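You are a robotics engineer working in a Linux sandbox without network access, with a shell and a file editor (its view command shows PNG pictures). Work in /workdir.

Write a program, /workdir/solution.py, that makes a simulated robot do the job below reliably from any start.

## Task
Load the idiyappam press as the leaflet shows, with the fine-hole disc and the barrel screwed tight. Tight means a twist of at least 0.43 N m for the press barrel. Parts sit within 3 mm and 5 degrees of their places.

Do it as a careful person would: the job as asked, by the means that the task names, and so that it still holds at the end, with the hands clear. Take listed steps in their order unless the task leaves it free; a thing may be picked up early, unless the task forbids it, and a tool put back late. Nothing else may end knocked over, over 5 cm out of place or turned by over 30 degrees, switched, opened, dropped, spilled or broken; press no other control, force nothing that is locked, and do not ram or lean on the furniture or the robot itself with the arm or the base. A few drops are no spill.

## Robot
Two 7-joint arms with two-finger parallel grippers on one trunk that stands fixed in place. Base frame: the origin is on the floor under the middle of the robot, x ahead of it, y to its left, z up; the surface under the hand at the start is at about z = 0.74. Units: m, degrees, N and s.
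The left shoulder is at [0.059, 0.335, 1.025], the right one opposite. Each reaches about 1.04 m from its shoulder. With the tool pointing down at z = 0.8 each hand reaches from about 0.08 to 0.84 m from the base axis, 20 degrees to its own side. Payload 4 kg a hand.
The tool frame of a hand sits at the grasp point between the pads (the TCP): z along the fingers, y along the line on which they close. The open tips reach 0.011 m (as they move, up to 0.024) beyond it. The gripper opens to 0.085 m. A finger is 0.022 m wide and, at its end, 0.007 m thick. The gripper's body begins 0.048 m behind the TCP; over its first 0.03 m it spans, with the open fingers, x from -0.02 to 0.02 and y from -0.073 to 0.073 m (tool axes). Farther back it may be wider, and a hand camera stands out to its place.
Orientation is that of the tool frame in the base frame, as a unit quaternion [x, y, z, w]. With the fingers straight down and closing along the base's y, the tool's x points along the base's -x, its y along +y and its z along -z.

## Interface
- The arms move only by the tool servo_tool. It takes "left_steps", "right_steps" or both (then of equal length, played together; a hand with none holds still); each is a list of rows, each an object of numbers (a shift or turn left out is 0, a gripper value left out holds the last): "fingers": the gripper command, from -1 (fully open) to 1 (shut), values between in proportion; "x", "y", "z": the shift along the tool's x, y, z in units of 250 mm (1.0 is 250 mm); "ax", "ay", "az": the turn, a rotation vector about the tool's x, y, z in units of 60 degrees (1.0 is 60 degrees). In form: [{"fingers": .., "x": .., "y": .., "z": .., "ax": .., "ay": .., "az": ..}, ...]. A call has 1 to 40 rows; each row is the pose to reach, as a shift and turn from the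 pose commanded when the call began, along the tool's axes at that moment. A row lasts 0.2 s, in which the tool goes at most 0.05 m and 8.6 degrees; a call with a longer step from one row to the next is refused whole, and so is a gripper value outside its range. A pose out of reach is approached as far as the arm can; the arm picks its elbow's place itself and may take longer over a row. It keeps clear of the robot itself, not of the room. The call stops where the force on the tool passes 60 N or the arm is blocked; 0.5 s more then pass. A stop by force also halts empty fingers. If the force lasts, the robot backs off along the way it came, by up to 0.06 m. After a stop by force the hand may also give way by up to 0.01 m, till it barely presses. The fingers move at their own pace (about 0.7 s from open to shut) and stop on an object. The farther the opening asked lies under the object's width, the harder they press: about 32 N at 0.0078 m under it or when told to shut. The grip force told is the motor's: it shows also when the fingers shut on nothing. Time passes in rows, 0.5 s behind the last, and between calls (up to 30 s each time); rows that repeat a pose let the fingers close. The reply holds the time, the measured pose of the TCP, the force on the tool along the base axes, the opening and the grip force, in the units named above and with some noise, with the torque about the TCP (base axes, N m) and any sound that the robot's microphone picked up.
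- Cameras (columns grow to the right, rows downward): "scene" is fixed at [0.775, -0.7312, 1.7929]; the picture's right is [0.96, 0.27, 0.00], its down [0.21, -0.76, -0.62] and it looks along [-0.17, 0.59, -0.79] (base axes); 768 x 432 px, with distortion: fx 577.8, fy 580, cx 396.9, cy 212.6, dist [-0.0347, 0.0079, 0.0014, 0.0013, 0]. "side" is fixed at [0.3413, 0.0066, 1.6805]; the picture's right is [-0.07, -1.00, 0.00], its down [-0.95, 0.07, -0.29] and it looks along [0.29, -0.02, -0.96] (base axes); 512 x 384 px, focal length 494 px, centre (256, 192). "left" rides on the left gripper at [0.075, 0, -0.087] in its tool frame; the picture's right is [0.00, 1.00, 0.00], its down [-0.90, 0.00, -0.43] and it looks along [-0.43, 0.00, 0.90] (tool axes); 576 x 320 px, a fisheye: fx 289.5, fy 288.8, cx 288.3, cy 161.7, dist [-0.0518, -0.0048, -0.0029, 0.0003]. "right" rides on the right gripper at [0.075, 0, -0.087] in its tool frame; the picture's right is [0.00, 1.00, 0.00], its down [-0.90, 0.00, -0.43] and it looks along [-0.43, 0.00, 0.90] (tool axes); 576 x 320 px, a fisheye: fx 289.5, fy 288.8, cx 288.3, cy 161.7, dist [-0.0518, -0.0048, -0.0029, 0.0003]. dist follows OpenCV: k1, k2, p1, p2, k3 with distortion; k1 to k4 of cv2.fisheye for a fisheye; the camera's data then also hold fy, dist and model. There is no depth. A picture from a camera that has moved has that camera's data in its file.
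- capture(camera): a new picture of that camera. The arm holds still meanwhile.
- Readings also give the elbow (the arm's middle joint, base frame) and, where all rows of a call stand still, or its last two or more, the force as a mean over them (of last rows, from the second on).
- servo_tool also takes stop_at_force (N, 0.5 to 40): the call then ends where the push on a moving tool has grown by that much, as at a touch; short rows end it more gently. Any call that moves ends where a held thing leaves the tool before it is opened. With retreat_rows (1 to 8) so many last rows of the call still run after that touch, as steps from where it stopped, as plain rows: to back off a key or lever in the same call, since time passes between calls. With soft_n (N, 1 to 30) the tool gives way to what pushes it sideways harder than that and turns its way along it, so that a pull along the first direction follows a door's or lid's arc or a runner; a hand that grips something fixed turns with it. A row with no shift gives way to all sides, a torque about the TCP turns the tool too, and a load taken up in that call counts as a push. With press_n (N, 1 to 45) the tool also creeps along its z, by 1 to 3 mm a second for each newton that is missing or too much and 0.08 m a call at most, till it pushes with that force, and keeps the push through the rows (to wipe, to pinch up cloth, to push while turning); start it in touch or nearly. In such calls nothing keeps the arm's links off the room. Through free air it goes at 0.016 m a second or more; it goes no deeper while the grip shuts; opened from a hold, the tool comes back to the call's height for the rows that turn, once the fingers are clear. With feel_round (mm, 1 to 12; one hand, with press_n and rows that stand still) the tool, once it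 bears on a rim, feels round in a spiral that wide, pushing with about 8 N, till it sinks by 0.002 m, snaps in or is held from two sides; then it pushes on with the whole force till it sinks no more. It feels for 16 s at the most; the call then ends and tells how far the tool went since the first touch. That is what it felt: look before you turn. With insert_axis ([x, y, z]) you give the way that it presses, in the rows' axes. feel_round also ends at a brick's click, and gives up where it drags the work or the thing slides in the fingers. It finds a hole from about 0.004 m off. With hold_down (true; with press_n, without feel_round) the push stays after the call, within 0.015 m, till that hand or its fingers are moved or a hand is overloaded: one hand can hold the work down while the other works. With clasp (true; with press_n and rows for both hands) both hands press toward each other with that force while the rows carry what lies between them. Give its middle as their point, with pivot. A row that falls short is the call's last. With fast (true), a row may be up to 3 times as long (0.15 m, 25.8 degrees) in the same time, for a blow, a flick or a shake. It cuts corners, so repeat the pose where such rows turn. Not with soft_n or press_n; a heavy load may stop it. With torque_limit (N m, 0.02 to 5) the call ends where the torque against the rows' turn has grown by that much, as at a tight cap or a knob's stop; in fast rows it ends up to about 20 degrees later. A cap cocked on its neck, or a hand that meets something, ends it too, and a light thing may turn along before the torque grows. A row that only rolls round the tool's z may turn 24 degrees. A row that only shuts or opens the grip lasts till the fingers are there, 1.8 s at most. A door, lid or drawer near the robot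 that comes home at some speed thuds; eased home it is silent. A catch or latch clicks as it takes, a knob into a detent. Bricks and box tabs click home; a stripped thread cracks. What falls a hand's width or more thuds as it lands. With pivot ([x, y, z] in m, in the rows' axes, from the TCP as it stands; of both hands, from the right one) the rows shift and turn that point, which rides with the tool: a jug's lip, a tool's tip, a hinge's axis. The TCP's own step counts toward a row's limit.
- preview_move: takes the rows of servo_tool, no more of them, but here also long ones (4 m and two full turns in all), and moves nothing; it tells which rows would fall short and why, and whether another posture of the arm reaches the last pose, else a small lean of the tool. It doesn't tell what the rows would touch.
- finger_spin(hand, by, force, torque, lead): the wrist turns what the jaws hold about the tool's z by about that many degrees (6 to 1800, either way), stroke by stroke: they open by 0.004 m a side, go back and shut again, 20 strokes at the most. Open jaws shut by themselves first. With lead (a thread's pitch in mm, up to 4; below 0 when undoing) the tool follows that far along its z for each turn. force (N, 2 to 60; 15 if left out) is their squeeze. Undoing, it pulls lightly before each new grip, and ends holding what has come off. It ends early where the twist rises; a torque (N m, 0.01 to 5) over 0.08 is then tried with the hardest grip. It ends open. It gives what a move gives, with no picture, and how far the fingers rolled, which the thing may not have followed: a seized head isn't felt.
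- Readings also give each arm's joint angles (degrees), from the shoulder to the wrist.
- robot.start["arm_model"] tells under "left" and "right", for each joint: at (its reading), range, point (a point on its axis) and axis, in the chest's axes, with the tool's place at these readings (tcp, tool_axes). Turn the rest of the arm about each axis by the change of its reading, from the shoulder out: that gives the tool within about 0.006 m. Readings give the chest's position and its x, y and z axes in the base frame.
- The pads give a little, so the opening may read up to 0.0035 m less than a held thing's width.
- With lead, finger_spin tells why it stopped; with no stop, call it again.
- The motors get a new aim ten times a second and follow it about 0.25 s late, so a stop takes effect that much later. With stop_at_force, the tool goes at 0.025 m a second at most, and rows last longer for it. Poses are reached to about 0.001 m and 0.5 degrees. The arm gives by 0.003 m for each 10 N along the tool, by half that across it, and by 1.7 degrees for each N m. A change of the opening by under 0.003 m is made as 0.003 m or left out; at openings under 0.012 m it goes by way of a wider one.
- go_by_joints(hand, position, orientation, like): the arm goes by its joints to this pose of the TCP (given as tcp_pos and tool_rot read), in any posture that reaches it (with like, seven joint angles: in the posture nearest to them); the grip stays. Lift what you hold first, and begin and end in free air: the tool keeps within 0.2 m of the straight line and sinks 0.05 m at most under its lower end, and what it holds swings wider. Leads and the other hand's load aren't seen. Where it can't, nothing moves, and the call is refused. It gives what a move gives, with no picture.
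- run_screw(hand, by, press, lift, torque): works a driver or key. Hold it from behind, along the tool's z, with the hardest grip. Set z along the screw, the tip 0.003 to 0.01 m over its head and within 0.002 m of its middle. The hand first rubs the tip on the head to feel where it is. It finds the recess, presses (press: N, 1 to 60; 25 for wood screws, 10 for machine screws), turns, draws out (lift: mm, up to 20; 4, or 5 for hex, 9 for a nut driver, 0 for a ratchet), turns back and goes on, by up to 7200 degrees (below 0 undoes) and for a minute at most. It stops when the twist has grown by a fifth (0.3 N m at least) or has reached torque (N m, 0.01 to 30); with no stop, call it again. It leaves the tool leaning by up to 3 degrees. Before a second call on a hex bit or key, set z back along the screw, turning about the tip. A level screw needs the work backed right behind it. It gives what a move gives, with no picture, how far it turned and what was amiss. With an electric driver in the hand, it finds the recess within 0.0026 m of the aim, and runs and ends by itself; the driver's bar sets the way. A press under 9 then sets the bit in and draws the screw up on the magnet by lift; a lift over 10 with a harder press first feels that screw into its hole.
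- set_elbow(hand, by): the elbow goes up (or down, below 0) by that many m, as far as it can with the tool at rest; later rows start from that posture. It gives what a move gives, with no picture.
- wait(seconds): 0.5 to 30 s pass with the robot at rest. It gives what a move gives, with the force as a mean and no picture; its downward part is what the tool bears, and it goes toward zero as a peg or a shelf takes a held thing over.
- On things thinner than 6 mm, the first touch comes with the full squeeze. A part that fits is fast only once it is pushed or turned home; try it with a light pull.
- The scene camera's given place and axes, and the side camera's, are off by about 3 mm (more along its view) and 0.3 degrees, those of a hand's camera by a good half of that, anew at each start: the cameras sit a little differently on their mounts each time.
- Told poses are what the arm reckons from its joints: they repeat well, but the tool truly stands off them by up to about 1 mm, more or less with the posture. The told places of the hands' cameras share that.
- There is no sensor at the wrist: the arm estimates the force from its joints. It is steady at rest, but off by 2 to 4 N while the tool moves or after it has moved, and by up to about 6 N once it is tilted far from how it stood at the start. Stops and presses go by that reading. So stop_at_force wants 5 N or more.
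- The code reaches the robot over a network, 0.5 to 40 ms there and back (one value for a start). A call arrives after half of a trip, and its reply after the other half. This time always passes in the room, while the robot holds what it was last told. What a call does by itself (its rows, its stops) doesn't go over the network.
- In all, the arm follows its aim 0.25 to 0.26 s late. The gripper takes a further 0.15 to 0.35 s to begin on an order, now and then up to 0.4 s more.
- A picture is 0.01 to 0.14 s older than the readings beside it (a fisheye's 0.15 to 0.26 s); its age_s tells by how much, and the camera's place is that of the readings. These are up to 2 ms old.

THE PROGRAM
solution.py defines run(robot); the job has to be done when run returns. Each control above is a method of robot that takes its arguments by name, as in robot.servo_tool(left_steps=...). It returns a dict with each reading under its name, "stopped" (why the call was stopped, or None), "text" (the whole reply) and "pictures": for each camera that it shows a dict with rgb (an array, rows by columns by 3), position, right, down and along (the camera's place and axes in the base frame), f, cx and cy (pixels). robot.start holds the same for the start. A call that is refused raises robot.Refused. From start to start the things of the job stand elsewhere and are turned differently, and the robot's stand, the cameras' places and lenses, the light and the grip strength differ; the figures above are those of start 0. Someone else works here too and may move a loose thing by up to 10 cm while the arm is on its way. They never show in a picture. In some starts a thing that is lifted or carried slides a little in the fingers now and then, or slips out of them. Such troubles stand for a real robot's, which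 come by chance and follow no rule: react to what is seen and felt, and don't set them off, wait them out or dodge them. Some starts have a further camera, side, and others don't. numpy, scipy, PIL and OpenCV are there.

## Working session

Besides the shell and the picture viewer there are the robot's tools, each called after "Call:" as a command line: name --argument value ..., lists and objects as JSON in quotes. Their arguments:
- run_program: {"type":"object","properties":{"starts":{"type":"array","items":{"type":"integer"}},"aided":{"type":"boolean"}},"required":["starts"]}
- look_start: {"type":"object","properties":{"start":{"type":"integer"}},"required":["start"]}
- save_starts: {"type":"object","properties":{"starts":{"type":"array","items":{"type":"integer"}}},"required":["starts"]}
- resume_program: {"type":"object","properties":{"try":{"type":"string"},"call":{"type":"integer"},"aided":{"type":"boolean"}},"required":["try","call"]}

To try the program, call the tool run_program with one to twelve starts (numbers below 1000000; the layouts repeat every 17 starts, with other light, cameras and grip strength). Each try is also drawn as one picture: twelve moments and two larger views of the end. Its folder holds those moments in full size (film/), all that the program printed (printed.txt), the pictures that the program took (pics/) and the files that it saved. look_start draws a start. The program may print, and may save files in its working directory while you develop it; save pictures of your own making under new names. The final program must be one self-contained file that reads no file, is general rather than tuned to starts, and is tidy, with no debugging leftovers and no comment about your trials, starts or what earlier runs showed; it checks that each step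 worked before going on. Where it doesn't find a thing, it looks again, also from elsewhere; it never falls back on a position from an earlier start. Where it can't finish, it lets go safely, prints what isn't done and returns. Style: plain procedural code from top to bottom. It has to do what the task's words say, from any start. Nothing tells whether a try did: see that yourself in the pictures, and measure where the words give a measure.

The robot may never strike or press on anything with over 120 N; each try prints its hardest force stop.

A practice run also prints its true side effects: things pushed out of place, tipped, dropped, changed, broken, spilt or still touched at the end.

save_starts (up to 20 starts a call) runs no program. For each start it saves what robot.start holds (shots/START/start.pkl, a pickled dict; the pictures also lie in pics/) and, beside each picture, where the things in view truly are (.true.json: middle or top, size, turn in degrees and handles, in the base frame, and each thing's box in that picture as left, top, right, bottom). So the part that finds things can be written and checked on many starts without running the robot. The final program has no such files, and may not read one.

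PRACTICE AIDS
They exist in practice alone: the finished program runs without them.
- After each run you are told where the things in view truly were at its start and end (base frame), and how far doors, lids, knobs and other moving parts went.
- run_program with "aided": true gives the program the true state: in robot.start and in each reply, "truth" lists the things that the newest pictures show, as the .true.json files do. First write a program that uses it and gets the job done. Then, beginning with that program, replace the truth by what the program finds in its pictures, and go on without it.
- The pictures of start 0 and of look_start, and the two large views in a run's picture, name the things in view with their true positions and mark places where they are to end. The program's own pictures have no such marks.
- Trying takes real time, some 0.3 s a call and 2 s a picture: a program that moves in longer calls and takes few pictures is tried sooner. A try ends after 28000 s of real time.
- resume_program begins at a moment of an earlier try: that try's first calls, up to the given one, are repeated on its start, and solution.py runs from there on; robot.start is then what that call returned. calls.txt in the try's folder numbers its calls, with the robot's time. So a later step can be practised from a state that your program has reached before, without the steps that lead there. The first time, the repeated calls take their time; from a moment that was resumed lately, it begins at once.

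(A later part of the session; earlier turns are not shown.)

```bash
cd /workdir; cut -c1-200 runs/035_start2/full.txt | grep -v '^PIC' | awk '{print}' | sed -n 1,140p
```

```text
     4.6 L survey [0.5  0.12 1.  ] [0. 0. 0.] err [-0.3  0.4  0.4] [0. 0. 0.] gap 0.0852 0.1 F [0.5, -0.3, 0.1] Mz 0.02 E [0.29 0.35 1.38] [ -2  34 -48  80  25  77 134]   
     5.8 R survey [ 0.5  -0.12  1.  ] [0. 0. 0.] err [-0.4  0.7  0.1] [ 0.1  0.3 -0.2] gap 0.0852 0.0 F [-1.5, 0.0, 1.2] Mz -0.03 E [ 0.29 -0.34  1.38] [ -2  34 -47  80  25  77 134]   
     7.6 L survey [0.63 0.22 1.04] [0. 0. 0.] err [-0.4  0.7 -0.7] [ 0.1 -0.1 -0.1] gap 0.0852 0.1 F [-0.2, -1.7, 0.2] Mz -0.05 E [0.35 0.37 1.33] [ -6  45 -44  50  29  94 153]   
     9.4 R survey [ 0.63 -0.22  1.04] [0. 0. 0.] err [-0.7 -0.2  0.2] [ 0.1  0.2 -0.1] gap 0.0852 0.0 F [0.4, -0.3, -1.1] Mz -0.05 E [ 0.35 -0.37  1.33] [ -6  45 -44  50  30  94 153]   
SEEN 3 ring 0.45 [0.5975 0.0521 0.7507] err [ 0.5  0.1 -0.3] foot err [0.5 0.1] yaw err -0.0 tilt 0.0/0 m 0.98 survey
SEEN 3 disc 0.45 [0.5662 0.2394 0.7612] err [ 0.2 -2.6  4.2] foot err [ 0.2 -2.6] yaw err -0.0 tilt 0.0/0 m 1.00 survey
SEEN 3 barrel 0.45 [0.6709 0.2376 0.7941] err [-0.1 -2.4  3.1] foot err [-0.1 -2.4] yaw err -0.5 tilt 0.0/0 m 0.77 survey
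SEEN 3 dough 0.45 [ 0.5596 -0.1425  0.7694] err [ 0.6 -0.5 -0.6] foot err [ 0.6 -0.5] yaw err -0.0 tilt 0.0/0 m 0.88 survey
SEEN 3 plunger 0.45 [ 0.659  -0.1872  0.7916] err [ 2.  -1.2 -3.4] foot err [ 2.  -1.2] yaw err -0.5 tilt 0.0/0 m 0.82 survey
    24.7 R travel<park<hand_for<set_ring [ 0.42 -0.32  0.98] [-30.   0.   0.] err [-0.2  0.1 -0.6] [0.1 0.4 0.2] gap 0.0852 0.1 F [0.8, -1.8, -1.5] Mz 0.1 E [ 0.14 -0.33  1.44] [  5  11   4 107  -1  6
    29.0 L travel<view<find<pick [0.6278 0.0696 0.885 ] [30.  0.  0.] err [-0.5  0.4 -0.2] [-0.3 -0.   0.1] gap 0.0852 0.0 F [0.2, -1.0, 0.0] Mz -0.07 E [0.35 0.19 1.29] [ 26  51   4  58  -4  72 128] 
SEEN 4 ring 0.015 [0.5982 0.05   0.7488] err [ 1.2 -2.  -2.2] foot err [ 1.2 -2. ] yaw err -0.0 tilt 0.0/0 m 1.00 find<pick<set_ring
    30.1 L travel<pick<set_ring [0.5982 0.05   0.885 ] [30.  0.  0.] err [-1.1  0.6  0.5] [-0.2 -0.1  0.1] gap 0.0852 0.1 F [0.7, -1.5, 1.2] Mz -0.02 E [0.33 0.18 1.31] [ 29  48   4  63  -3  69 125]  
    31.4 L travel<pick<set_ring [0.5982 0.05   0.7928] [30.  0.  0.] err [-0.5  0.6 -0.8] [-0.2 -0.2 -0.1] gap 0.0852 0.0 F [2.0, -1.2, 0.0] Mz -0.19 E [0.36 0.17 1.27] [ 29  54   4  68  -4  58 126]  
UNSEEN 5 ring 0.008 [0.5982 0.05   0.7488] err [85.2 -0.  -2.2] foot err [85.2 -0. ] yaw err -0.0 tilt 0.0/0 m 0.50 pick<set_ring
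    32.9 L travel<view<find<pick [0.5982 0.05   0.885 ] [30.  0.  0.] err [-1.   0.5  0.6] [-0.2 -0.1  0.1] gap 0.0852 0.0 F [1.2, -2.1, 0.1] Mz -0.06 E [0.34 0.18 1.31] [ 29  48   4  63  -3  69 125] 
    33.8 L travel<view<find<pick [0.6285 0.0675 0.885 ] [30.  0.  0.] err [-0.5  1.2 -0.5] [-0.2 -0.3  0.1] gap 0.0852 0.1 F [0.7, -0.8, -0.6] Mz -0.13 E [0.36 0.19 1.29] [ 26  51   3  57  -3  73 127]
UNSEEN 6 ring 0.015 [0.5982 0.05   0.7488] err [85.2 -0.  -2.2] foot err [85.2 -0. ] yaw err -0.0 tilt 0.0/0 m 0.00 find<pick<set_ring
  33.8 call 21 hunt left ring from find<pick<set_ring
    35.2 L travel<hunt<find<pick [0.6182 0.05   0.97  ] [10.  0.  0.] err [-0.8  0.3  0.8] [-0.  -0.1 -0.1] gap 0.0852 0.0 F [1.3, -0.5, -1.0] Mz -0.07 E [0.34 0.2  1.31] [ 27  48   0  48   0  85 144]
    36.5 L travel<hunt<find<pick [0.5782 0.11   1.    ] [10.  0.  0.] err [-0.6  0.5  0.5] [-0.  -0.1 -0.1] gap 0.0852 0.0 F [0.7, -2.2, 0.2] Mz -0.11 E [0.3  0.24 1.36] [ 22  37  -1  63   0  81 147] 
SEEN 8 ring 0.14 [0.5137 0.0485 0.7456] err [ 0.7 -1.5 -5.4] foot err [ 0.7 -1.5] yaw err -0.0 tilt 0.0/0 m 1.00 hunt<find<pick<set_ring
    38.1 L travel<view<find<pick [0.544 0.066 0.885] [30.  0.  0.] err [-0.8 -0.1 -0.1] [-0.2 -0.3  0.1] gap 0.0852 0.0 F [0.9, -0.6, 0.6] Mz -0.11 E [0.3  0.19 1.34] [ 31  41   4  78  -3  62 124]   
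SEEN 9 ring 0.015 [0.5143 0.0483 0.746 ] err [ 1.3 -1.7 -5. ] foot err [ 1.3 -1.7] yaw err -0.0 tilt 0.0/0 m 1.00 find<pick<set_ring
    39.2 L travel<pick<set_ring [0.5143 0.0483 0.885 ] [30.  0.  0.] err [-0.6  0.6  0.2] [-0.2 -0.3  0.1] gap 0.0852 0.0 F [1.3, -0.8, 0.1] Mz -0.02 E [0.28 0.19 1.35] [ 34  39   4  82  -3  60 121]  
    40.5 L travel<pick<set_ring [0.5143 0.0483 0.79  ] [30.  0.  0.] err [-0.8  0.5 -0.1] [-0.2 -0.3  0.1] gap 0.0852 0.0 F [2.1, 0.2, 0.6] Mz 0.02 E [0.32 0.16 1.31] [ 34  46   4  87  -4  47 121]   
SEEN 10 ring 0.008 [0.514  0.0475 0.7487] err [ 1.  -2.5 -2.3] foot err [ 1.  -2.5] yaw err -0.0 tilt 0.0/0 m 0.99 pick<set_ring
    41.6 L pick<set_ring [0.514  0.0475 0.787 ] [30.  0.  0.] err [-0.6  0.9  0.1] [-0.2 -0.3  0.1] gap 0.0852 0.0 F [0.9, -0.1, 1.7] Mz 0.04 E [0.32 0.16 1.31] [ 34  47   4  87  -4  47 121]   
    43.4 L close_on<pick<set_ring [0.514  0.0475 0.7612] [30.  0.  0.] err [-0.8  0.7 -0.5] [-0.2 -0.3  0.1] gap 0.0852 0.0 F [-0.1, -2.1, 1.4] Mz -0.02 E [0.33 0.16 1.3 ] [ 33  49   3  87  -4  44 121
    45.1 L fingers<close_on<pick<set_ring [0.514  0.0475 0.7612] [30.  0.  0.] err [-0.8  0.8 -0.2] [-0.2 -0.3  0.1] gap 0.0588 31.6 F [-0.4, -1.9, 1.7] Mz -0.02 E [0.33 0.16 1.3 ] [ 33  49   3  87  -
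HELD 11 ring True [0.5142 0.0471 0.7492] err [ 1.2 -1.9 -1.8] foot err [ 1.3 -1.9] yaw err -0.0 tilt 0.7/0 m 0.85 off [-0.3 -1.6 11.8]
    46.7 L shift_held<carry<set_ring [0.5134 0.0484 0.7868] [30.  -0.8 -0.3] err [-0.7  0.7 -0.5] [-0.2 -0.1  0.1] gap 0.0588 31.7 F [1.0, -1.0, -2.0] Mz -0.18 E [0.32 0.17 1.31] [ 33  47   2  86  -3 
HELD 12 ring True [0.5131 0.0482 0.7746] err [ 0.1 -0.8 -1.4] foot err [ 0.  -0.8] yaw err -0.0 tilt 0.7/1 m 0.71 off [-0.1 -1.  11.7]
    48.2 L shift_held<carry<set_ring [0.4808 0.0249 0.7867] [30.  0.  0.] err [-0.5  0.4  0.3] [-0.2 -0.4  0. ] gap 0.0588 32.0 F [1.7, -1.1, -1.3] Mz -0.17 E [0.3  0.15 1.32] [ 38  45   4  90  -4  45
HELD 13 ring True [0.4808 0.0244 0.7755] err [-0.2 -1.6 -1.5] foot err [-0.2 -1.6] yaw err -0.0 tilt 0.2/0 m 0.70 off [-0.1 -1.1 11.5]
    49.6 L shift_held<carry<set_ring [0.4493 0.0009 0.7865] [30.  0.  0.] err [-0.3  0.3  0.1] [-0.2 -0.4  0. ] gap 0.0588 31.8 F [1.7, -1.4, -0.8] Mz -0.15 E [0.28 0.13 1.32] [ 42  44   4  92  -4  44
HELD 14 ring True [0.4495 0.0002 0.7752] err [ 0.5 -1.8 -0.8] foot err [ 0.5 -1.8] yaw err -0.0 tilt 0.2/0 m 0.70 off [ 0.  -1.2 11.4]
    53.5 L lower<lower<set_ring [0.4494 0.001  0.7594] [30.  0.  0.] err [-0.9  0.9  1.9] [-0.2 -0.4  0. ] gap 0.0588 31.2 F [1.5, -1.7, 0.7] Mz 0.03 E [0.29 0.13 1.31] [ 42  47   3  93  -4  40 114] {
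    54.7 L lower<lower<set_ring [0.4494 0.001  0.7594] [30.  0.  0.] err [-0.7  0.8  1.9] [-0.2 -0.4  0. ] gap 0.0588 31.7 F [1.5, -1.7, -1.4] Mz -0.02 E [0.29 0.13 1.31] [ 42  47   3  93  -4  40 114]
LOWERED ring 0.7389
    56.4 L fingers<release<set_ring [0.4487 0.0018 0.7613] [29.8 -0.4  0. ] err [-0.1  0.   0. ] [0. 0. 0.] gap 0.0852 0.1 F [1.3, -1.4, -0.1] Mz -0.02 E [0.29 0.13 1.31] [ 42  47   3  93  -4  40 114]
    58.0 L release<set_ring [0.4487 0.0018 0.8063] [29.8 -0.4  0. ] err [-0.3  0.  -0.2] [0. 0. 0.] gap 0.0852 0.0 F [2.0, -2.2, -0.4] Mz -0.32 E [0.28 0.14 1.33] [ 42  42   3  92  -3  46 113]   
    59.1 L travel<view<find<set_ring [0.4487 0.0018 0.885 ] [29.8  0.   0. ] err [ 0.   0.  -0.1] [ 0.1 -0.1 -0.1] gap 0.0852 0.0 F [1.3, -1.7, -1.8] Mz 0.03 E [0.24 0.17 1.37] [ 43  36   4  88  -3  5
    60.0 L travel<view<find<set_ring [0.4804 0.0174 0.885 ] [29.8  0.   0. ] err [ 0.2  0.5 -0.1] [ 0.1 -0.2 -0.1] gap 0.0852 0.0 F [0.8, 1.1, -1.1] Mz -0.04 E [0.26 0.17 1.36] [ 39  37   4  84  -3  5
SEEN 15 ring 0.015 [0.4503 0.0001 0.7472] err [ 1.3 -1.9 -3.8] foot err [ 1.3 -1.9] yaw err -0.0 tilt 0.0/0 m 1.00 find<set_ring
    62.7 L travel<park [0.42 0.32 0.98] [30.  0.  0.] err [-0.9  0.3 -0.4] [-0.1 -0.1 -0.1] gap 0.0852 0.0 F [1.7, -3.2, -0.8] Mz -0.11 E [0.14 0.32 1.44] [  8  11   9 107  -2  62 151]   
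    65.1 R travel<view<find<calibrate [ 0.42 -0.32  0.98] [-150.    0.    0.] err [ 0.   0.5 -0.6] [0.3 0.5 0. ] gap 0.0852 0.1 F [1.0, -2.0, -1.8] Mz 0.21 E [ 0.18 -0.14  1.38] [ 62  32  90 109 -33  
    67.6 R travel<view<find<calibrate [0.4199 0.0176 0.885 ] [-210.    0.    0.] err [-0.3  1.2  0.4] [-0.   0.   0.1] gap 0.0852 0.0 F [0.7, 0.1, -0.7] Mz 0.13 E [0.11 0.05 1.19] [ 85  66  92  91 -66
SEEN 16 ring 0.015 [0.4509 0.0029 0.7522] err [1.9 0.9 1.2] foot err [1.9 0.9] yaw err -0.0 tilt 0.0/0 m 1.00 find<calibrate<calibrate
    68.9 R travel<calibrate<calibrate [ 0.3949 -0.0341  0.83  ] [-210.    0.    0.] err [-0.7  0.9  0.7] [-0.   0.4  0.1] gap 0.0852 0.1 F [0.5, -2.2, -2.5] Mz 0.1 E [0.1  0.06 1.18] [ 87  68  90 106 
    70.3 R travel<calibrate<calibrate [0.4549 0.0698 0.83  ] [-210.    0.    0.] err [-0.3  0.8  0.8] [-0.   0.2 -0.1] gap 0.0852 0.0 F [1.2, -0.4, -0.6] Mz 0.17 E [0.14 0.06 1.15] [ 80  72  86  80 -7
    72.7 R travel<calibrate<calibrate [0.4549 0.0698 0.83  ] [-90.   0.   0.] err [-0.4  0.8  1.5] [0.2 0.4 0.2] gap 0.0852 0.1 F [1.0, -1.3, -2.6] Mz 0.17 E [ 0.26 -0.1   1.32] [50 46  9 79 -7 56 50]
    75.0 R travel<calibrate<calibrate [0.5069 0.0398 0.83  ] [-30.   0.   0.] err [-0.5  1.2  1.2] [-0.1  0.3  0.4] gap 0.0852 0.1 F [0.9, -2.1, -1.6] Mz 0.18 E [ 0.32 -0.15  1.31] [ 35  48  -8  74   
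    75.9 R travel<calibrate<calibrate [0.5069 0.0398 0.83  ] [-30.   0.   0.] err [-0.3  0.2  0.1] [ 0.5  0.1 -0.3] gap 0.0852 0.0 F [1.0, -1.1, -2.3] Mz 0.09 E [ 0.32 -0.15  1.3 ] [ 35  49  -8  73   
    77.4 R travel<calibrate<calibrate [ 0.4469 -0.0641  0.83  ] [-30.   0.   0.] err [ 0.5 -0.4  0.3] [ 0.5  0.1 -0.1] gap 0.0852 0.0 F [0.6, -2.3, 0.0] Mz 0.13 E [ 0.28 -0.21  1.36] [ 29  37  -8  99 
CALIBRATE right [0.1286 0.5182 1.4788] [0.4493 0.002  0.751 ] err [ 0.3 -0.   0. ] foot err [ 0.3 -0. ] yaw err -0.0 tilt 0.0/0
    78.6 R travel<park [ 0.4469 -0.0641  0.885 ] [-30.   0.   0.] err [ 0.9 -0.7  0.4] [ 0.5  0.1 -0.3] gap 0.0852 0.0 F [0.8, -0.1, -0.4] Mz -0.03 E [ 0.26 -0.23  1.38] [ 28  32  -9  95   6  53 110] 
    80.9 R travel<park [ 0.42 -0.32  0.98] [-30.   0.   0.] err [ 1.9 -0.5  1.7] [ 0.5  0.1 -0.1] gap 0.0852 0.0 F [0.3, 0.8, -1.4] Mz -0.06 E [ 0.14 -0.34  1.44] [ -2  12  -5 106   1  62 148]   
    81.8 R travel<park [ 0.42 -0.32  0.98] [-30.   0.   0.] err [-0.1  0.7 -0.6] [-0.1 -0.1 -0.2] gap 0.0852 0.1 F [0.3, -2.6, -1.8] Mz 0.08 E [ 0.14 -0.34  1.44] [ -2  12  -5 107   1  62 147]   
    84.2 L travel<view<find<calibrate [0.42 0.32 0.98] [150.   0.   0.] err [-0.2  0.1  0.1] [-0.   0.1  0.1] gap 0.0852 0.1 F [0.7, -1.6, 0.9] Mz 0.05 E [0.2  0.11 1.35] [ 61  38  96 109 -38  79  75]
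    86.5 L travel<view<find<calibrate [0.42 0.32 0.98] [260.   0.   0.] err [-0.1  0.1 -0.2] [ 0.3  0.1 -0.2] gap 0.0852 0.1 F [1.2, -1.0, -1.0] Mz -0.08 E [0.3  0.04 1.22] [ 53  62 118 108 -54 104 -1
    89.3 L travel<view<find<calibrate [ 0.4432 -0.0325  0.885 ] [260.   0.   0.] err [-0.4 -0.7 -0.2] [0.2 0.  0. ] gap 0.0852 0.1 F [0.8, -1.0, -1.7] Mz -0.11 E [ 0.13 -0.06  1.16] [ 82  70  96  85 -
SEEN 21 ring 0.015 [0.4465 0.0024 0.7485] err [-2.5  0.4 -2.5] foot err [-2.5  0.4] yaw err -0.0 tilt 0.0/0 m 1.00 find<calibrate<calibrate
    90.6 L travel<calibrate<calibrate [ 0.5004 -0.0376  0.83  ] [260.   0.   0.] err [-0.7  0.3 -1.1] [ 0.2 -0.2  0. ] gap 0.0852 0.1 F [-0.9, -0.7, 0.0] Mz 0.01 E [ 0.19 -0.06  1.12] [ 74  76  91  77
    92.0 L travel<calibrate<calibrate [ 0.3822 -0.0167  0.83  ] [260.   0.   0.] err [-0.3  0.4  0. ] [ 0.2  0.1 -0.1] gap 0.0852 0.0 F [1.0, -2.3, 0.0] Mz -0.09 E [ 0.07 -0.08  1.13] [ 90  74  95 100
    94.3 L travel<calibrate<calibrate [ 0.3822 -0.0167  0.83  ] [140.   0.   0.] err [ 0.3 -0.6  0.2] [-0.1  0.1  0.2] gap 0.0852 0.1 F [1.0, -0.2, -0.7] Mz -0.19 E [0.19 0.11 1.36] [ 60  38  21  99 -
    96.7 L travel<calibrate<calibrate [0.3926 0.0424 0.83  ] [80.  0.  0.] err [-0.2  0.   0.2] [ 0.   0.1 -0.2] gap 0.0852 0.1 F [-0.1, -2.3, -0.1] Mz -0.05 E [0.23 0.18 1.38] [ 44  33   4 106  -4  4
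    98.1 L travel<calibrate<calibrate [0.5108 0.0215 0.83  ] [80.  0.  0.] err [ 0.4 -0.  -0.4] [ 0.2 -0.2  0. ] gap 0.0852 0.1 F [1.8, -1.2, 0.0] Mz -0.13 E [0.3  0.16 1.33] [36 44  3 82 -3 54 68]   
CALIBRATE left [-0.4406  1.9384  0.4397] [0.4486 0.002  0.751 ] err [-0.4 -0.   0. ] foot err [-0.4 -0. ] yaw err -0.0 tilt 0.0/0
    99.4 L travel<view<find<pick [0.5108 0.0215 0.885 ] [80.  0.  0.] err [-0.1  0.3  0.1] [ 0.2 -0.2  0. ] gap 0.0852 0.0 F [1.3, -2.0, 0.7] Mz -0.08 E [0.28 0.18 1.35] [36 40  3 79 -2 61 67]   
   101.7 L travel<view<find<pick [0.5887 0.2662 0.885 ] [50.  0.  0.] err [-0.6  0.3  0.2] [0.2 0.1 0. ] gap 0.0701 0.0 F [1.9, -1.9, 0.1] Mz -0.05 E [0.32 0.32 1.35] [  5  38  -4  82   3  59 121]   
SEEN 26 disc 0.015 [0.5667 0.2418 0.7551] err [ 0.7 -0.2 -1.9] foot err [ 0.7 -0.2] yaw err -0.0 tilt 0.0/0 m 1.00 find<pick<load_disc
   102.7 L travel<pick<load_disc [0.5667 0.2418 0.885 ] [50.  0.  0.] err [-0.8  0.  -0.1] [ 0.2  0.2 -0.1] gap 0.0701 0.2 F [1.0, -1.3, 0.2] Mz -0.07 E [0.31 0.3  1.36] [  7  36  -4  86   3  57 118] 
   104.1 L travel<pick<load_disc [0.5667 0.2418 0.7891] [50.  0.  0.] err [-0.1  0.6 -0.2] [0.2 0.1 0. ] gap 0.0701 0.0 F [0.2, -0.8, 0.2] Mz 0.06 E [0.35 0.3  1.32] [  8  45  -3  91   3  44 118]   
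SEEN 27 disc 0.008 [0.5667 0.2418 0.7554] err [ 0.7 -0.2 -1.6] foot err [ 0.7 -0.2] yaw err -0.0 tilt 0.0/0 m 1.00 pick<load_disc
   105.2 L pick<load_disc [0.5667 0.2418 0.7861] [50.  0.  0.] err [-0.2  0.3  0.3] [0.2 0.1 0. ] gap 0.0701 0.1 F [1.1, -1.7, 0.9] Mz 0.16 E [0.36 0.3  1.32] [  8  45  -3  92   3  44 118]   
   106.4 L close_on<pick<load_disc [0.5667 0.2418 0.7729] [50.  0.  0.] err [-0.6 -0.3 -0.5] [0.2 0.1 0. ] gap 0.0701 0.0 F [0.8, -2.7, -0.1] Mz 0.07 E [0.36 0.29 1.32] [  8  46  -3  92   3  42 117] {
   108.5 L fingers<close_on<pick<load_disc [0.5667 0.2418 0.7729] [50.  0.  0.] err [-0.6 -0.3 -0.3] [0.2 0.1 0. ] gap 0.0484 12.3 F [0.7, -2.6, 0.0] Mz 0.08 E [0.36 0.29 1.32] [  8  46  -3  92   3  4
HELD 28 disc True [0.5674 0.2412 0.7558] err [ 1.4 -0.8 -1.2] foot err [ 1.4 -0.8] yaw err -0.0 tilt 0.1/0 m 1.00 off [-0.5 -1.2 16.8]
   109.7 L shift_held<carry<bring_over<load_disc [0.5661 0.2415 0.7858] [50.  0.  0.] err [-0.6 -0.1 -0.5] [0.2 0.1 0. ] gap 0.0484 12.3 F [1.4, -1.2, -2.8] Mz -0.06 E [0.36 0.29 1.32] [  8  45  -3  9
HELD 29 disc True [0.567  0.2413 0.7679] err [ 1.  -0.7 -2.1] foot err [ 1.  -0.7] yaw err -0.0 tilt 0.1/0 m 1.00 off [-0.9 -1.2 17.4]
   111.3 L shift_held<carry<bring_over<load_disc [0.5246 0.2473 0.7864] [57.5  0.   0. ] err [-0.4  0.3 -0.3] [-0.3  0.   0. ] gap 0.0484 12.0 F [2.4, 0.9, -0.2] Mz -0.13 E [0.33 0.29 1.34] [  9  41  
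HELD 30 disc True [0.5256 0.2472 0.7685] err [ 1.6  0.2 -2.5] foot err [1.6 0.2] yaw err -0.0 tilt 0.5/0 m 1.00 off [-0.4 -1.4 17.6]
   112.8 L shift_held<carry<bring_over<load_disc [0.4837 0.2537 0.7866] [65.  0.  0.] err [-0.1  0.1  0.2] [-0.2  0.   0. ] gap 0.0484 12.3 F [3.2, -1.6, -1.1] Mz -0.13 E [0.31 0.29 1.36] [ 10  38   0
HELD 31 disc True [0.4848 0.2538 0.7692] err [ 0.8 -0.2 -1.8] foot err [ 0.8 -0.2] yaw err -0.0 tilt 0.2/0 m 1.00 off [-0.5 -1.1 17.6]
   114.4 L shift_held<carry<bring_over<load_disc [0.4767 0.1975 0.7866] [70.  0.  0.] err [-0.2 -0.3 -0.6] [ 0.  -0.1 -0.1] gap 0.0484 11.6 F [1.5, 0.4, 0.4] Mz -0.04 E [0.31 0.25 1.35] [ 19  38   3 1
HELD 32 disc True [0.4773 0.1973 0.7685] err [ 1.3  0.3 -2.5] foot err [1.3 0.3] yaw err -0.0 tilt 0.1/0 m 1.00 off [-0.4 -0.8 17.5]
   116.0 L shift_held<carry<bring_over<load_disc [0.4698 0.1414 0.7865] [75.  0.  0.] err [-0.2 -0.1 -0.3] [-0.3  0.   0.2] gap 0.0484 11.7 F [0.0, -1.4, 0.7] Mz -0.05 E [0.3  0.21 1.35] [ 28  39   4 
HELD 33 disc True [0.4705 0.1414 0.7685] err [ 1.5 -0.6 -2.5] foot err [ 1.5 -0.6] yaw err -0.0 tilt 0.2/0 m 1.00 off [-0.3 -0.9 17.7]
   117.7 L shift_held<carry<bring_over<load_disc [0.4625 0.0856 0.7867] [80.  0.  0.] err [ 0.4 -0.2 -0.5] [ 0.  -0.1  0.1] gap 0.0484 12.4 F [0.9, 0.4, -0.4] Mz -0.08 E [0.29 0.17 1.34] [ 36  41   7 
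HELD 34 disc True [0.4637 0.0856 0.7681] err [ 0.7  0.6 -2.9] foot err [0.7 0.6] yaw err -0.0 tilt 0.3/0 m 1.00 off [-0.3 -0.8 18.1]
   118.7 L shift_held<bring_over<load_disc [0.4626 0.0855 0.7921] [80.  0.  0.] err [ 0.2 -0.2 -0.8] [ 0.  -0.1  0.1] gap 0.0484 12.1 F [0.3, -2.3, -0.6] Mz -0.09 E [0.29 0.17 1.34] [ 36  40   7 100  
HELD 35 disc True [0.4637 0.0861 0.7731] err [ 0.7  0.1 -2.9] foot err [0.7 0.1] yaw err -0.0 tilt 0.3/0 m 1.00 off [-0.9 -0.8 18.2]
   119.9 L shift_held<bring_over<load_disc [0.4572 0.0554 0.7922] [80.  0.  0.] err [ 0.1 -0.5 -0.5] [ 0.  -0.1  0.1] gap 0.0484 12.2 F [0.4, 0.9, -0.2] Mz -0.04 E [0.28 0.16 1.34] [39 42  7 98 -7 41 
HELD 36 disc True [0.4583 0.0555 0.7731] err [ 1.3  0.5 -2.9] foot err [1.3 0.5] yaw err -0.0 tilt 0.5/0 m 1.00 off [-0.7 -0.9 18.6]
SEEN 36 ring 0.012 [0.4495 0.0017 0.751 ] err [ 0.5 -0.3  0. ] foot err [ 0.5 -0.3] yaw err -0.0 tilt 0.0/0 m 1.00 bring_over<load_disc
   122.0 L bring_over<load_disc [0.4484 0.0011 0.7926] [80.  0.  0.] err [-0.2 -0.1 -0.4] [-0.1 -0.1  0.1] gap 0.0484 12.2 F [1.6, 0.9, 0.7] Mz -0.09 E [0.27 0.13 1.33] [45 44  7 92 -7 44 66]   
   125.2 L lower<lower<load_disc [0.4484 0.0011 0.7796] [80.  0.  0.] err [ 0.7 -0.2  3.5] [ 0.  -0.1  0.1] gap 0.0484 12.3 F [0.4, -1.0, 2.9] Mz -0.01 E [0.28 0.13 1.32] [44 45  7 93 -7 43 66] {'stop
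   126.8 L lower<lower<load_disc [0.4484 0.0011 0.7796] [80.  0.  0.] err [ 0.6 -0.2  3.5] [ 0.  -0.1  0.1] gap 0.0484 12.7 F [0.2, -0.6, 2.6] Mz -0.03 E [0.28 0.13 1.32] [44 45  7 93 -7 43 66] {'stop
LOWERED disc 0.7635
   127.8 L load_disc [0.449  0.0009 0.7841] [80.  -0.1  0.1] err [-0.1 -0.1  0.2] [0. 0. 0.] gap 0.0484 12.2 F [0.5, -1.0, 1.0] Mz -0.02 E [0.28 0.13 1.32] [44 45  7 93 -7 43 66]   
   129.3 L fingers<release<load_disc [0.449  0.0009 0.7841] [80.  -0.1  0.1] err [-0.1 -0.1  0.2] [0. 0. 0.] gap 0.0564 0.0 F [0.3, -1.2, 1.4] Mz -0.03 E [0.28 0.13 1.32] [44 45  7 93 -7 43 66]   
   130.4 L release<load_disc [0.449  0.0009 0.8041] [80.  -0.1  0.1] err [-0.5  0.3  0.2] [-0.2  0.   0. ] gap 0.0564 0.0 F [2.1, -1.1, -0.8] Mz 0.0 E [0.27 0.13 1.33] [44 43  7 92 -7 46 65]   
   131.8 L travel<view<find<disc_in_ring [0.449  0.0009 0.885 ] [80.  0.  0.] err [-0.5  0.   0.1] [ 0.   0.1 -0.1] gap 0.0564 0.1 F [1.8, -2.3, -0.1] Mz -0.18 E [0.24 0.16 1.37] [44 36  7 88 -5 57 64
   132.7 L travel<view<find<disc_in_ring [0.4555 0.0362 0.885 ] [80.  0.  0.] err [-0.3  0.6  0. ] [ 0.   0.1 -0.1] gap 0.0564 0.1 F [-0.5, -2.2, -1.1] Mz -0.04 E [0.24 0.18 1.38] [41 34  7 91 -5 55 6
SEEN 37 ring 0.015 [0.4496 0.0021 0.7474] err [ 0.6  0.1 -3.6] foot err [0.6 0.1] yaw err -0.0 tilt 0.0/0 m 1.00 find<disc_in_ring<load_disc
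   135.4 L travel<view<find<pick [0.6902 0.2668 0.8916] [56.5  0.   0. ] err [ 0.2  0.8 -0. ] [ 0.1  0.3 -0.1] gap 0.0804 0.0 F [-0.3, -1.3, -1.4] Mz -0.12 E [0.39 0.3  1.29] [  6  52   2  54  -2  74 
SEEN 38 barrel 0.015 [0.6732 0.2403 0.7907] err [ 2.2  0.3 -0.3] foot err [2.2 0.3] yaw err -0.3 tilt 0.0/0 m 0.91 find<pick<set_barrel
   136.4 L travel<pick<set_barrel [0.6732 0.2403 0.885 ] [56.7  0.   0. ] err [-0.1 -0.1  0.6] [-0.1  0.4  0.1] gap 0.0804 0.1 F [1.2, -1.2, 0.3] Mz -0.03 E [0.38 0.28 1.3 ] [  9  50   2  59  -2  71 1
   137.4 L travel<pick<set_barrel [0.6732 0.2403 0.8712] [56.7  0.   0. ] err [-0.2  0.5  0.2] [-0.1  0.3  0. ] gap 0.0804 0.1 F [0.3, -1.9, 0.4] Mz -0.02 E [0.38 0.28 1.29] [  9  50   2  60  -2  69 1
SEEN 39 barrel 0.008 [0.6729 0.2405 0.7874] err [ 1.9  0.5 -3.6] foot err [1.9 0.5] yaw err -0.3 tilt 0.0/0 m 0.91 pick<set_barrel
   138.5 L pick<set_barrel [0.6729 0.2405 0.8682] [56.7  0.   0. ] err [-0.2  0.1 -0.1] [-0.1  0.3  0. ] gap 0.0804 0.1 F [1.3, -2.2, 1.8] Mz 0.02 E [0.38 0.28 1.29] [  9  50   2  61  -2  68 116]   
   141.2 L close_on<pick<set_barrel [0.6729 0.2405 0.8179] [56.7  0.   0. ] err [-0.  -0.2 -0.1] [-0.1  0.3  0. ] gap 0.0804 0.1 F [2.3, -3.2, 2.1] Mz 0.11 E [0.4  0.28 1.27] [  9  54   1  64  -1  62 
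   143.7 L fingers<close_on<pick<set_barrel [0.6729 0.2405 0.8179] [56.7  0.   0. ] err [ 0.4 -0.   0.4] [-0.1 -0.1  0.1] gap 0.0492 32.2 F [-0.5, -1.7, 2.5] Mz 0.07 E [0.4  0.28 1.27] [  9  54   2  6
HELD 40 barrel True [0.6734 0.2389 0.7894] err [ 1.4 -0.1 -2.6] foot err [1.5 0.2] yaw err 0.2 tilt 0.4/0 m 0.89 off [ 1.3 -1.  28.9]
   145.4 L shift_held<carry<bring_over<insert [0.6732 0.2406 0.8404] [56.7  0.   0. ] err [-0.1 -0.  -0.4] [-0.1 -0.1  0.1] gap 0.0492 31.5 F [1.1, -0.3, -5.1] Mz -0.09 E [0.39 0.28 1.28] [ 10  52   3
HELD 41 barrel True [0.6737 0.2393 0.8111] err [ 1.7  0.3 -1.9] foot err [1.8 0.6] yaw err 0.1 tilt 0.4/0 m 0.91 off [ 0.8 -1.3 28.9]
   147.2 L shift_held<carry<bring_over<insert [0.6653 0.2127 0.8404] [57.1  0.   0. ] err [-0.1 -0.3  0.2] [0. 0. 0.] gap 0.0492 31.6 F [1.3, 0.4, -4.5] Mz 0.02 E [0.39 0.27 1.28] [ 12  52   3  63  -2
HELD 42 barrel True [0.6656 0.2109 0.8114] err [ 1.6 -0.1 -2.6] foot err [1.8 0.1] yaw err -0.4 tilt 0.3/0 m 0.91 off [ 1.1 -1.2 29.2]
   148.7 L shift_held<carry<bring_over<insert [0.6578 0.1849 0.8407] [57.5  0.   0. ] err [ 0.3 -0.3 -0.1] [-0.4  0.   0. ] gap 0.0492 31.6 F [1.5, 0.8, -4.1] Mz -0.11 E [0.38 0.25 1.28] [ 15  52   2 
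HELD 43 barrel True [0.6582 0.1831 0.8122] err [ 1.2  0.1 -1.8] foot err [1.3 0.3] yaw err -0.4 tilt 0.2/0 m 0.89 off [ 1.2 -0.9 28.4]
   150.2 L shift_held<carry<bring_over<insert [0.6505 0.1569 0.8399] [57.9  0.   0. ] err [ 0.  -0.3 -0.3] [-0.3 -0.1  0.1] gap 0.0492 31.6 F [1.2, 0.4, -3.4] Mz -0.03 E [0.38 0.24 1.28] [ 17  52   2 
HELD 44 barrel True [0.6508 0.1551 0.8109] err [ 0.8 -0.9 -2.1] foot err [ 0.9 -0.7] yaw err 0.0 tilt 0.2/0 m 0.90 off [ 1.1 -1.1 28.7]
   151.8 L shift_held<carry<bring_over<insert [0.6425 0.129  0.8402] [58.3  0.   0. ] err [-0.3 -0.   0.2] [-0.2 -0.1  0.1] gap 0.0492 32.0 F [0.7, -0.4, -3.0] Mz -0.08 E [0.37 0.22 1.28] [ 20  52   2
HELD 45 barrel True [0.6425 0.1273 0.8112] err [ 1.5 -0.7 -1.8] foot err [ 1.5 -0.4] yaw err -0.4 tilt 0.4/0 m 0.90 off [ 1.3 -1.2 29.2]
   153.3 L shift_held<carry<bring_over<insert [0.6174 0.1205 0.8407] [58.6  0.   0. ] err [ 0.1  0.3 -0.2] [ 0.   0.3 -0.2] gap 0.0492 32.0 F [1.7, -1.4, -1.9] Mz -0.02 E [0.36 0.22 1.3 ] [ 22  49   2
HELD 46 barrel True [0.6178 0.1192 0.8117] err [ 0.8 -0.8 -2.3] foot err [ 1.1 -0.6] yaw err 0.2 tilt 0.4/0 m 0.87 off [ 1.2 -0.9 28.9]
   154.8 L shift_held<carry<bring_over<insert [0.5924 0.1114 0.8404] [58.9  0.   0. ] err [ 0.1 -0.1 -0.1] [-0.3  0.2 -0.3] gap 0.0492 31.6 F [1.4, -1.0, -3.4] Mz -0.07 E [0.34 0.21 1.31] [ 24  46   4
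HELD 47 barrel True [0.5928 0.1097 0.8115] err [ 1.8 -0.3 -2.5] foot err [ 2.1 -0.1] yaw err 0.2 tilt 0.4/0 m 0.87 off [ 1.2 -0.9 28.8]
   156.3 L shift_held<carry<bring_over<insert [0.5671 0.1027 0.8403] [59.2  0.   0. ] err [-0.1  0.  -0.4] [ 0.1  0.1 -0.2] gap 0.0492 31.4 F [1.0, -0.7, -1.9] Mz 0.02 E [0.33 0.21 1.33] [26 44  3 80 
HELD 48 barrel True [0.5676 0.1013 0.8113] err [ 1.6  0.3 -1.7] foot err [1.9 0.4] yaw err -0.2 tilt 0.4/0 m 0.88 off [ 0.8 -1.2 28.6]
   157.8 L shift_held<carry<bring_over<insert [0.5416 0.094  0.8401] [59.4  0.   0. ] err [-0.   0.4  0.2] [-0.2  0.2 -0.3] gap 0.0492 31.7 F [0.3, -0.8, -2.0] Mz -0.2 E [0.31 0.2  1.34] [28 42  3 84 
HELD 49 barrel True [0.5421 0.0925 0.8112] err [ 1.1 -0.5 -1.8] foot err [ 1.4 -0.3] yaw err -0.2 tilt 0.4/0 m 0.89 off [ 1.2 -1.2 29.1]
   159.3 L shift_held<carry<bring_over<insert [0.5166 0.0856 0.8406] [59.7  0.   0. ] err [-0.3  0.2 -0.1] [ 0.   0.  -0.3] gap 0.0492 31.5 F [2.0, -1.8, -3.0] Mz -0.13 E [0.3  0.2  1.35] [30 40  3 88
HELD 50 barrel True [0.5165 0.0845 0.8112] err [ 1.5 -0.5 -1.8] foot err [ 1.7 -0.3] yaw err 0.3 tilt 0.3/0 m 0.86 off [ 0.9 -0.7 29.3]
   160.8 L shift_held<carry<bring_over<insert [0.4917 0.0764 0.8408] [60.  0.  0.] err [-0.   0.3  0.1] [-0.3  0.  -0.3] gap 0.0492 31.6 F [2.7, -2.9, -2.6] Mz -0.17 E [0.28 0.2  1.36] [32 38  3 92 -2
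HELD 51 barrel True [0.4924 0.0754 0.8121] err [ 1.4 -0.6 -1.9] foot err [ 1.7 -0.4] yaw err 0.3 tilt 0.4/0 m 0.87 off [ 0.6 -1.2 28.8]
   162.1 L shift_held<bring_over<insert<set_barrel [0.4911 0.0764 0.8427] [60.  0.  0.] err [ 0.8  0.5 -0.3] [-0.3  0.  -0.3] gap 0.0492 31.3 F [2.6, -2.8, -3.3] Mz -0.19 E [0.28 0.2  1.36] [32 38  3 
HELD 52 barrel True [0.4921 0.0754 0.8136] err [ 1.1 -0.6 -2.4] foot err [ 1.4 -0.4] yaw err 0.3 tilt 0.4/0 m 0.86 off [ 1.  -0.9 28.8]
   163.5 L shift_held<bring_over<insert<set_barrel [0.4766 0.0507 0.8427] [60.  0.  0.] err [-0.1  0.3 -0.1] [-0.3  0.  -0.3] gap 0.0492 31.6 F [1.4, 0.0, -3.7] Mz 0.02 E [0.28 0.19 1.36] [35 38  2 92
```

```bash
cd /workdir; sed -n '/^def experiment/,$p' runs/037_start13/solution.py; echo ------; sed -n '/^def experiment/,$p' runs/036_start13/solution.py; cut -c1-300 runs/036_start13/printed.txt
```

```text
def experiment(robot):
    global HANDLE_OFFSET
    resume(robot, '035_start13', 74)
    way = heading(80)
    def show(tag): print(tag, now['reply']['clock'], reading('right', 'joint angles'), reading('right', 'elbow'), reading('right', 'tcp_pos'))
    HANDLE_OFFSET = 48
    regrip_barrel(200, 0.019)
    glide('left', shifted('left', dyaw=255 - now['aim']['left'][3]))
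    ring = measured('left')[:2]
    show('start')
    high = pose_of(ring - 0.2 * way, 0.95, -100, 65 * way)
    try:
        take_posture('right', high, (0, 35, 0, 125, 90, -60, -15))
    except robot.Refused as e:
        print('refused', e)
        take_posture('right', pose_of(ring - 0.2 * way, 0.95, -100, 45 * way), (-48, 45, -62, 125, -17, 20, 94)); show('half')
        take_posture('right', high, (-43, 39, -52, 125, 143, -25, -66))
    show('high')
    move('right', pose_of(ring - 0.09 * way, 0.80, -100, 65 * way), gap=OPEN); show('a')
    move('right', pose_of(ring - 0.05 * way, 0.763, -100, 65 * way), 0.05); show('b')
    move('right', pose_of(ring - 0.005 * way, 0.762, -100, 65 * way), stop_at_force=10); show('c')
    for order, lorder in ((0.0545, 0.0455), (0.0, 0.0)):
        fingers('right', order); fingers('left', lorder); rest(1.0)
        print('grips', reading('right', 'grip_force'), reading('left', 'grip_force'), truth_now('ring', 'barrel'), reading('left', 'moment')[2], reading('right', 'moment')[2])
        out = []
        for k in range(9):
            play('left', [shifted('left', dyaw=-2.0)] * 3)
            out.append('%.2f/%.2f/%.1f/%.1f/%.1f' % (reading('left', 'moment')[2], reading('right', 'moment')[2], (measured('left') - now['aim']['left'])[3], 1000 * reading('left', 'finger_gap'), 1000 * reading('right', 'finger_gap')))
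            if reading('left', 'moment')[2] > 1.0: break
        print(' '.join(out))
        print(truth_now('ring', 'barrel'))
        glide('left', shifted('left', dyaw=2))
    let_go_of_barrel(TABLE + 0.0535)
    fingers('right', OPEN)
    move('right', pose_of(ring - 0.05 * way, 0.763, -100, 65 * way), 0.05); show('b')
    move('right', pose_of(ring - 0.09 * way, 0.80, -100, 65 * way)); show('a')
    move('right', high); show('high')
    take_posture('right', pose_of((0.42, -0.32), 0.98, -30)); show('parked')
------
def experiment(robot):
    resume(robot, '035_start13', 74)
    for offset, press in ((50, 45), (50, 30), (32, 45)):
        global HANDLE_OFFSET
        HANDLE_OFFSET = offset
        regrip_barrel(200, 0.026)
        print(offset, press, truth_now('ring', 'barrel'), reading('left', 'moment'))
        play('left', [shifted('left')] * 8, press_n=press, hold_down=True)
        out = []
        for k in range(14):
            play('left', [shifted('left', dyaw=-2.0)] * 3, press_n=press, hold_down=True)
            out.append('%.2f/%.1f/%.0f/%.1f' % (reading('left', 'moment')[2], (measured('left') - now['aim']['left'])[3], reading('left', 'contact_force')[2], 1000 * reading('left', 'finger_gap')))
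        print(' '.join(out), measured('left')[2])
        print(truth_now('ring', 'barrel'))
        let_go_of_barrel(TABLE + 0.0535)
50 45 [('ring', [0.446, -0.012, 0.751], 158.0, 0), ('barrel', [0.446, -0.012, 0.794], 124.0, 0)] [ 0.04 -0.02  0.03]
0.35/0.3/44/50.3 0.45/0.2/44/50.3 0.55/0.4/45/50.3 0.47/0.7/44/50.7 0.40/0.5/43/50.7 0.52/0.7/45/51.1 0.54/0.7/45/51.5 0.55/0.6/45/51.5 0.56/0.6/45/51.9 0.51/0.8/44/51.9 0.36/0.5/45/51.9 0.40/0.8/45/51.9 0.29/0.4/45/52.3 0.25/0.4/46/52.3 0.8084
[('ring', [0.45, -0.014, 0.751], 139.0, 0), ('barrel', [0.45, -0.014, 0.794], 104.0, 0)]
50 30 [('ring', [0.45, -0.015, 0.751], 139.0, 0), ('barrel', [0.45, -0.015, 0.794], 104.0, 0)] [-0.23 -0.05  0.02]
0.19/0.3/30/49.5 0.21/0.3/28/49.5 0.19/0.3/30/49.5 0.30/0.1/28/49.5 0.28/0.7/30/49.5 0.20/0.3/31/49.5 0.22/0.3/28/49.5 0.10/0.4/29/49.5 0.23/0.7/30/49.5 0.23/0.6/29/49.5 0.11/0.2/30/49.5 0.23/0.6/30/49.5 0.17/0.6/31/49.9 0.20/0.6/31/49.9 0.811
[('ring', [0.453, -0.016, 0.751], 113.0, 0), ('barrel', [0.453, -0.016, 0.794], 77.0, 0)]
32 45 [('ring', [0.452, -0.015, 0.751], 113.0, 0), ('barrel', [0.452, -0.015, 0.794], 77.0, 0)] [-0.35  0.14  0.13]
0.25/0.5/44/49.5 0.35/0.8/44/49.9 0.32/0.7/45/49.9 0.36/1.0/45/49.9 0.43/0.8/44/50.3 0.37/1.0/44/50.3 0.40/1.1/45/50.7 0.46/1.1/45/50.7 0.41/1.1/46/50.7 0.38/1.0/46/50.7 0.37/0.7/43/51.1 0.32/1.1/44/51.1 0.37/1.2/44/51.1 0.21/0.8/44/51.1 0.8093
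[('ring', [0.458, -0.019, 0.751], 91.0, 0), ('barrel', [0.458, -0.019, 0.794], 54.0, 0)]
   537.4 L fingers<let_go_of_barrel<experiment [ 0.4506 -0.0154  0.815 ] [197.   0.   0.] err [  7.5  -3.1 -12.4] [ 0.7  0.5 -0.9] gap 0.0651 1.8 F [-0.4, 0.3, 1.6] Mz -0.07 E [ 0.16 -0.02  1.23] [ 75  60  66  90 -59  69 -15]  STOP stopped in row 1 (left hand): the force on the tool passed its limit
END 539 s, 74 calls, 3 pictures
```

```bash
cd /workdir; for s in 5 9 12 14; do echo "== $s"; cut -c1-220 runs/035_start$s/printed.txt | head -40; done; cat dev/sheet.py dev/data.py
```

```text
== 5
HELD 38 barrel False [0.6718 0.2117 0.7912] err [ 0.8  0.7 -0.8] foot err [1.  0.6] yaw err -0.1 tilt 0.3/0 m 0.94 off [ 0.2 -0.5 53. ]
 139.5 call 118 put_down left barrel from set_barrel
TWIST 0.56
TWIST 0.55
TWIST 0.57
Not done: the barrel is not tight
END 681 s, 439 calls, 71 pictures
== 9
TWIST 0.56
TWIST 0.57
TWIST 0.4
Not done: the barrel is not tight
END 686 s, 427 calls, 70 pictures
== 12
    98.0 L shift_held<carry<bring_over<load_disc [0.5342 0.1895 0.787 ] [60.  0.  0.] err [ 0.2 -0.2  0.8] [ 0.1  0.2 -0.3] gap 0.0428 0.1 F [1.2, 1.1, -0.2] Mz -0.1 E [0.33 0.25 1.33] [ 18  43   2  96  -2  41 105]  STOP
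LOST 28 disc gap 0.0428 {'centre': [0.539, 0.187, 0.749], 'tilt': 19}
  98.0 call 84 put_down left disc from load_disc
Not done: the disc cannot be picked up
END 160 s, 141 calls, 39 pictures
== 14
TWIST 0.72
HELD 71 dough False [ 0.5959 -0.0748  0.7815] err [-5.1  2.2  5.5] foot err [-5.3  2.1] yaw err 0.0 tilt 0.6/14 m 0.88 off [ 2.4  1.5 42.4]
 436.9 call 304 put_down right dough from load_dough
 445.1 call 311 hunt right dough from find<pick<load_dough
Not done: the dough cannot be picked up
END 476 s, 351 calls, 87 pictures
import data, mont, numpy as np, cv2, sys
def sheet(D, idx, out, cols=3, scale=1.0):
    ims=[]
    for i in idx:
        im=D[i]['rgb'][::-1,::-1,::-1].copy(); cv2.putText(im,'%d %s'%(i,D[i]['tag']),(5,18),0,0.6,(0,0,255),2); ims.append(im)
    mont.mont(ims,out,cols,scale,False)
if __name__=='__main__':
    D=data.load(sys.argv[1])
    if len(sys.argv)==2:
        print(' | '.join('%d %s %s z%.3f'%(i,d['hand'][0],d['tag'],d['pose'][2]) for i,d in enumerate(D)))
    else: sheet(D,[int(a) for a in sys.argv[3:]],'../v/'+sys.argv[2]+'.png')
import pickle, cv2, numpy as np, glob
def load(run):
    D = pickle.load(open('/workdir/runs/%s/data.pkl' % run, 'rb'))
    for d in D:
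        d['rgb'] = cv2.imdecode(d['png'], 1)[:, :, ::-1].copy()
        for k in ('position', 'right', 'down', 'along'): d[k] = np.array(d[k], float)
        d['run'] = run
    return D
def runs(*pats):
    out = []
    for p in pats: out += sorted(f.split('/')[-2] for f in glob.glob('/workdir/runs/%s/data.pkl' % p))
    return out
```

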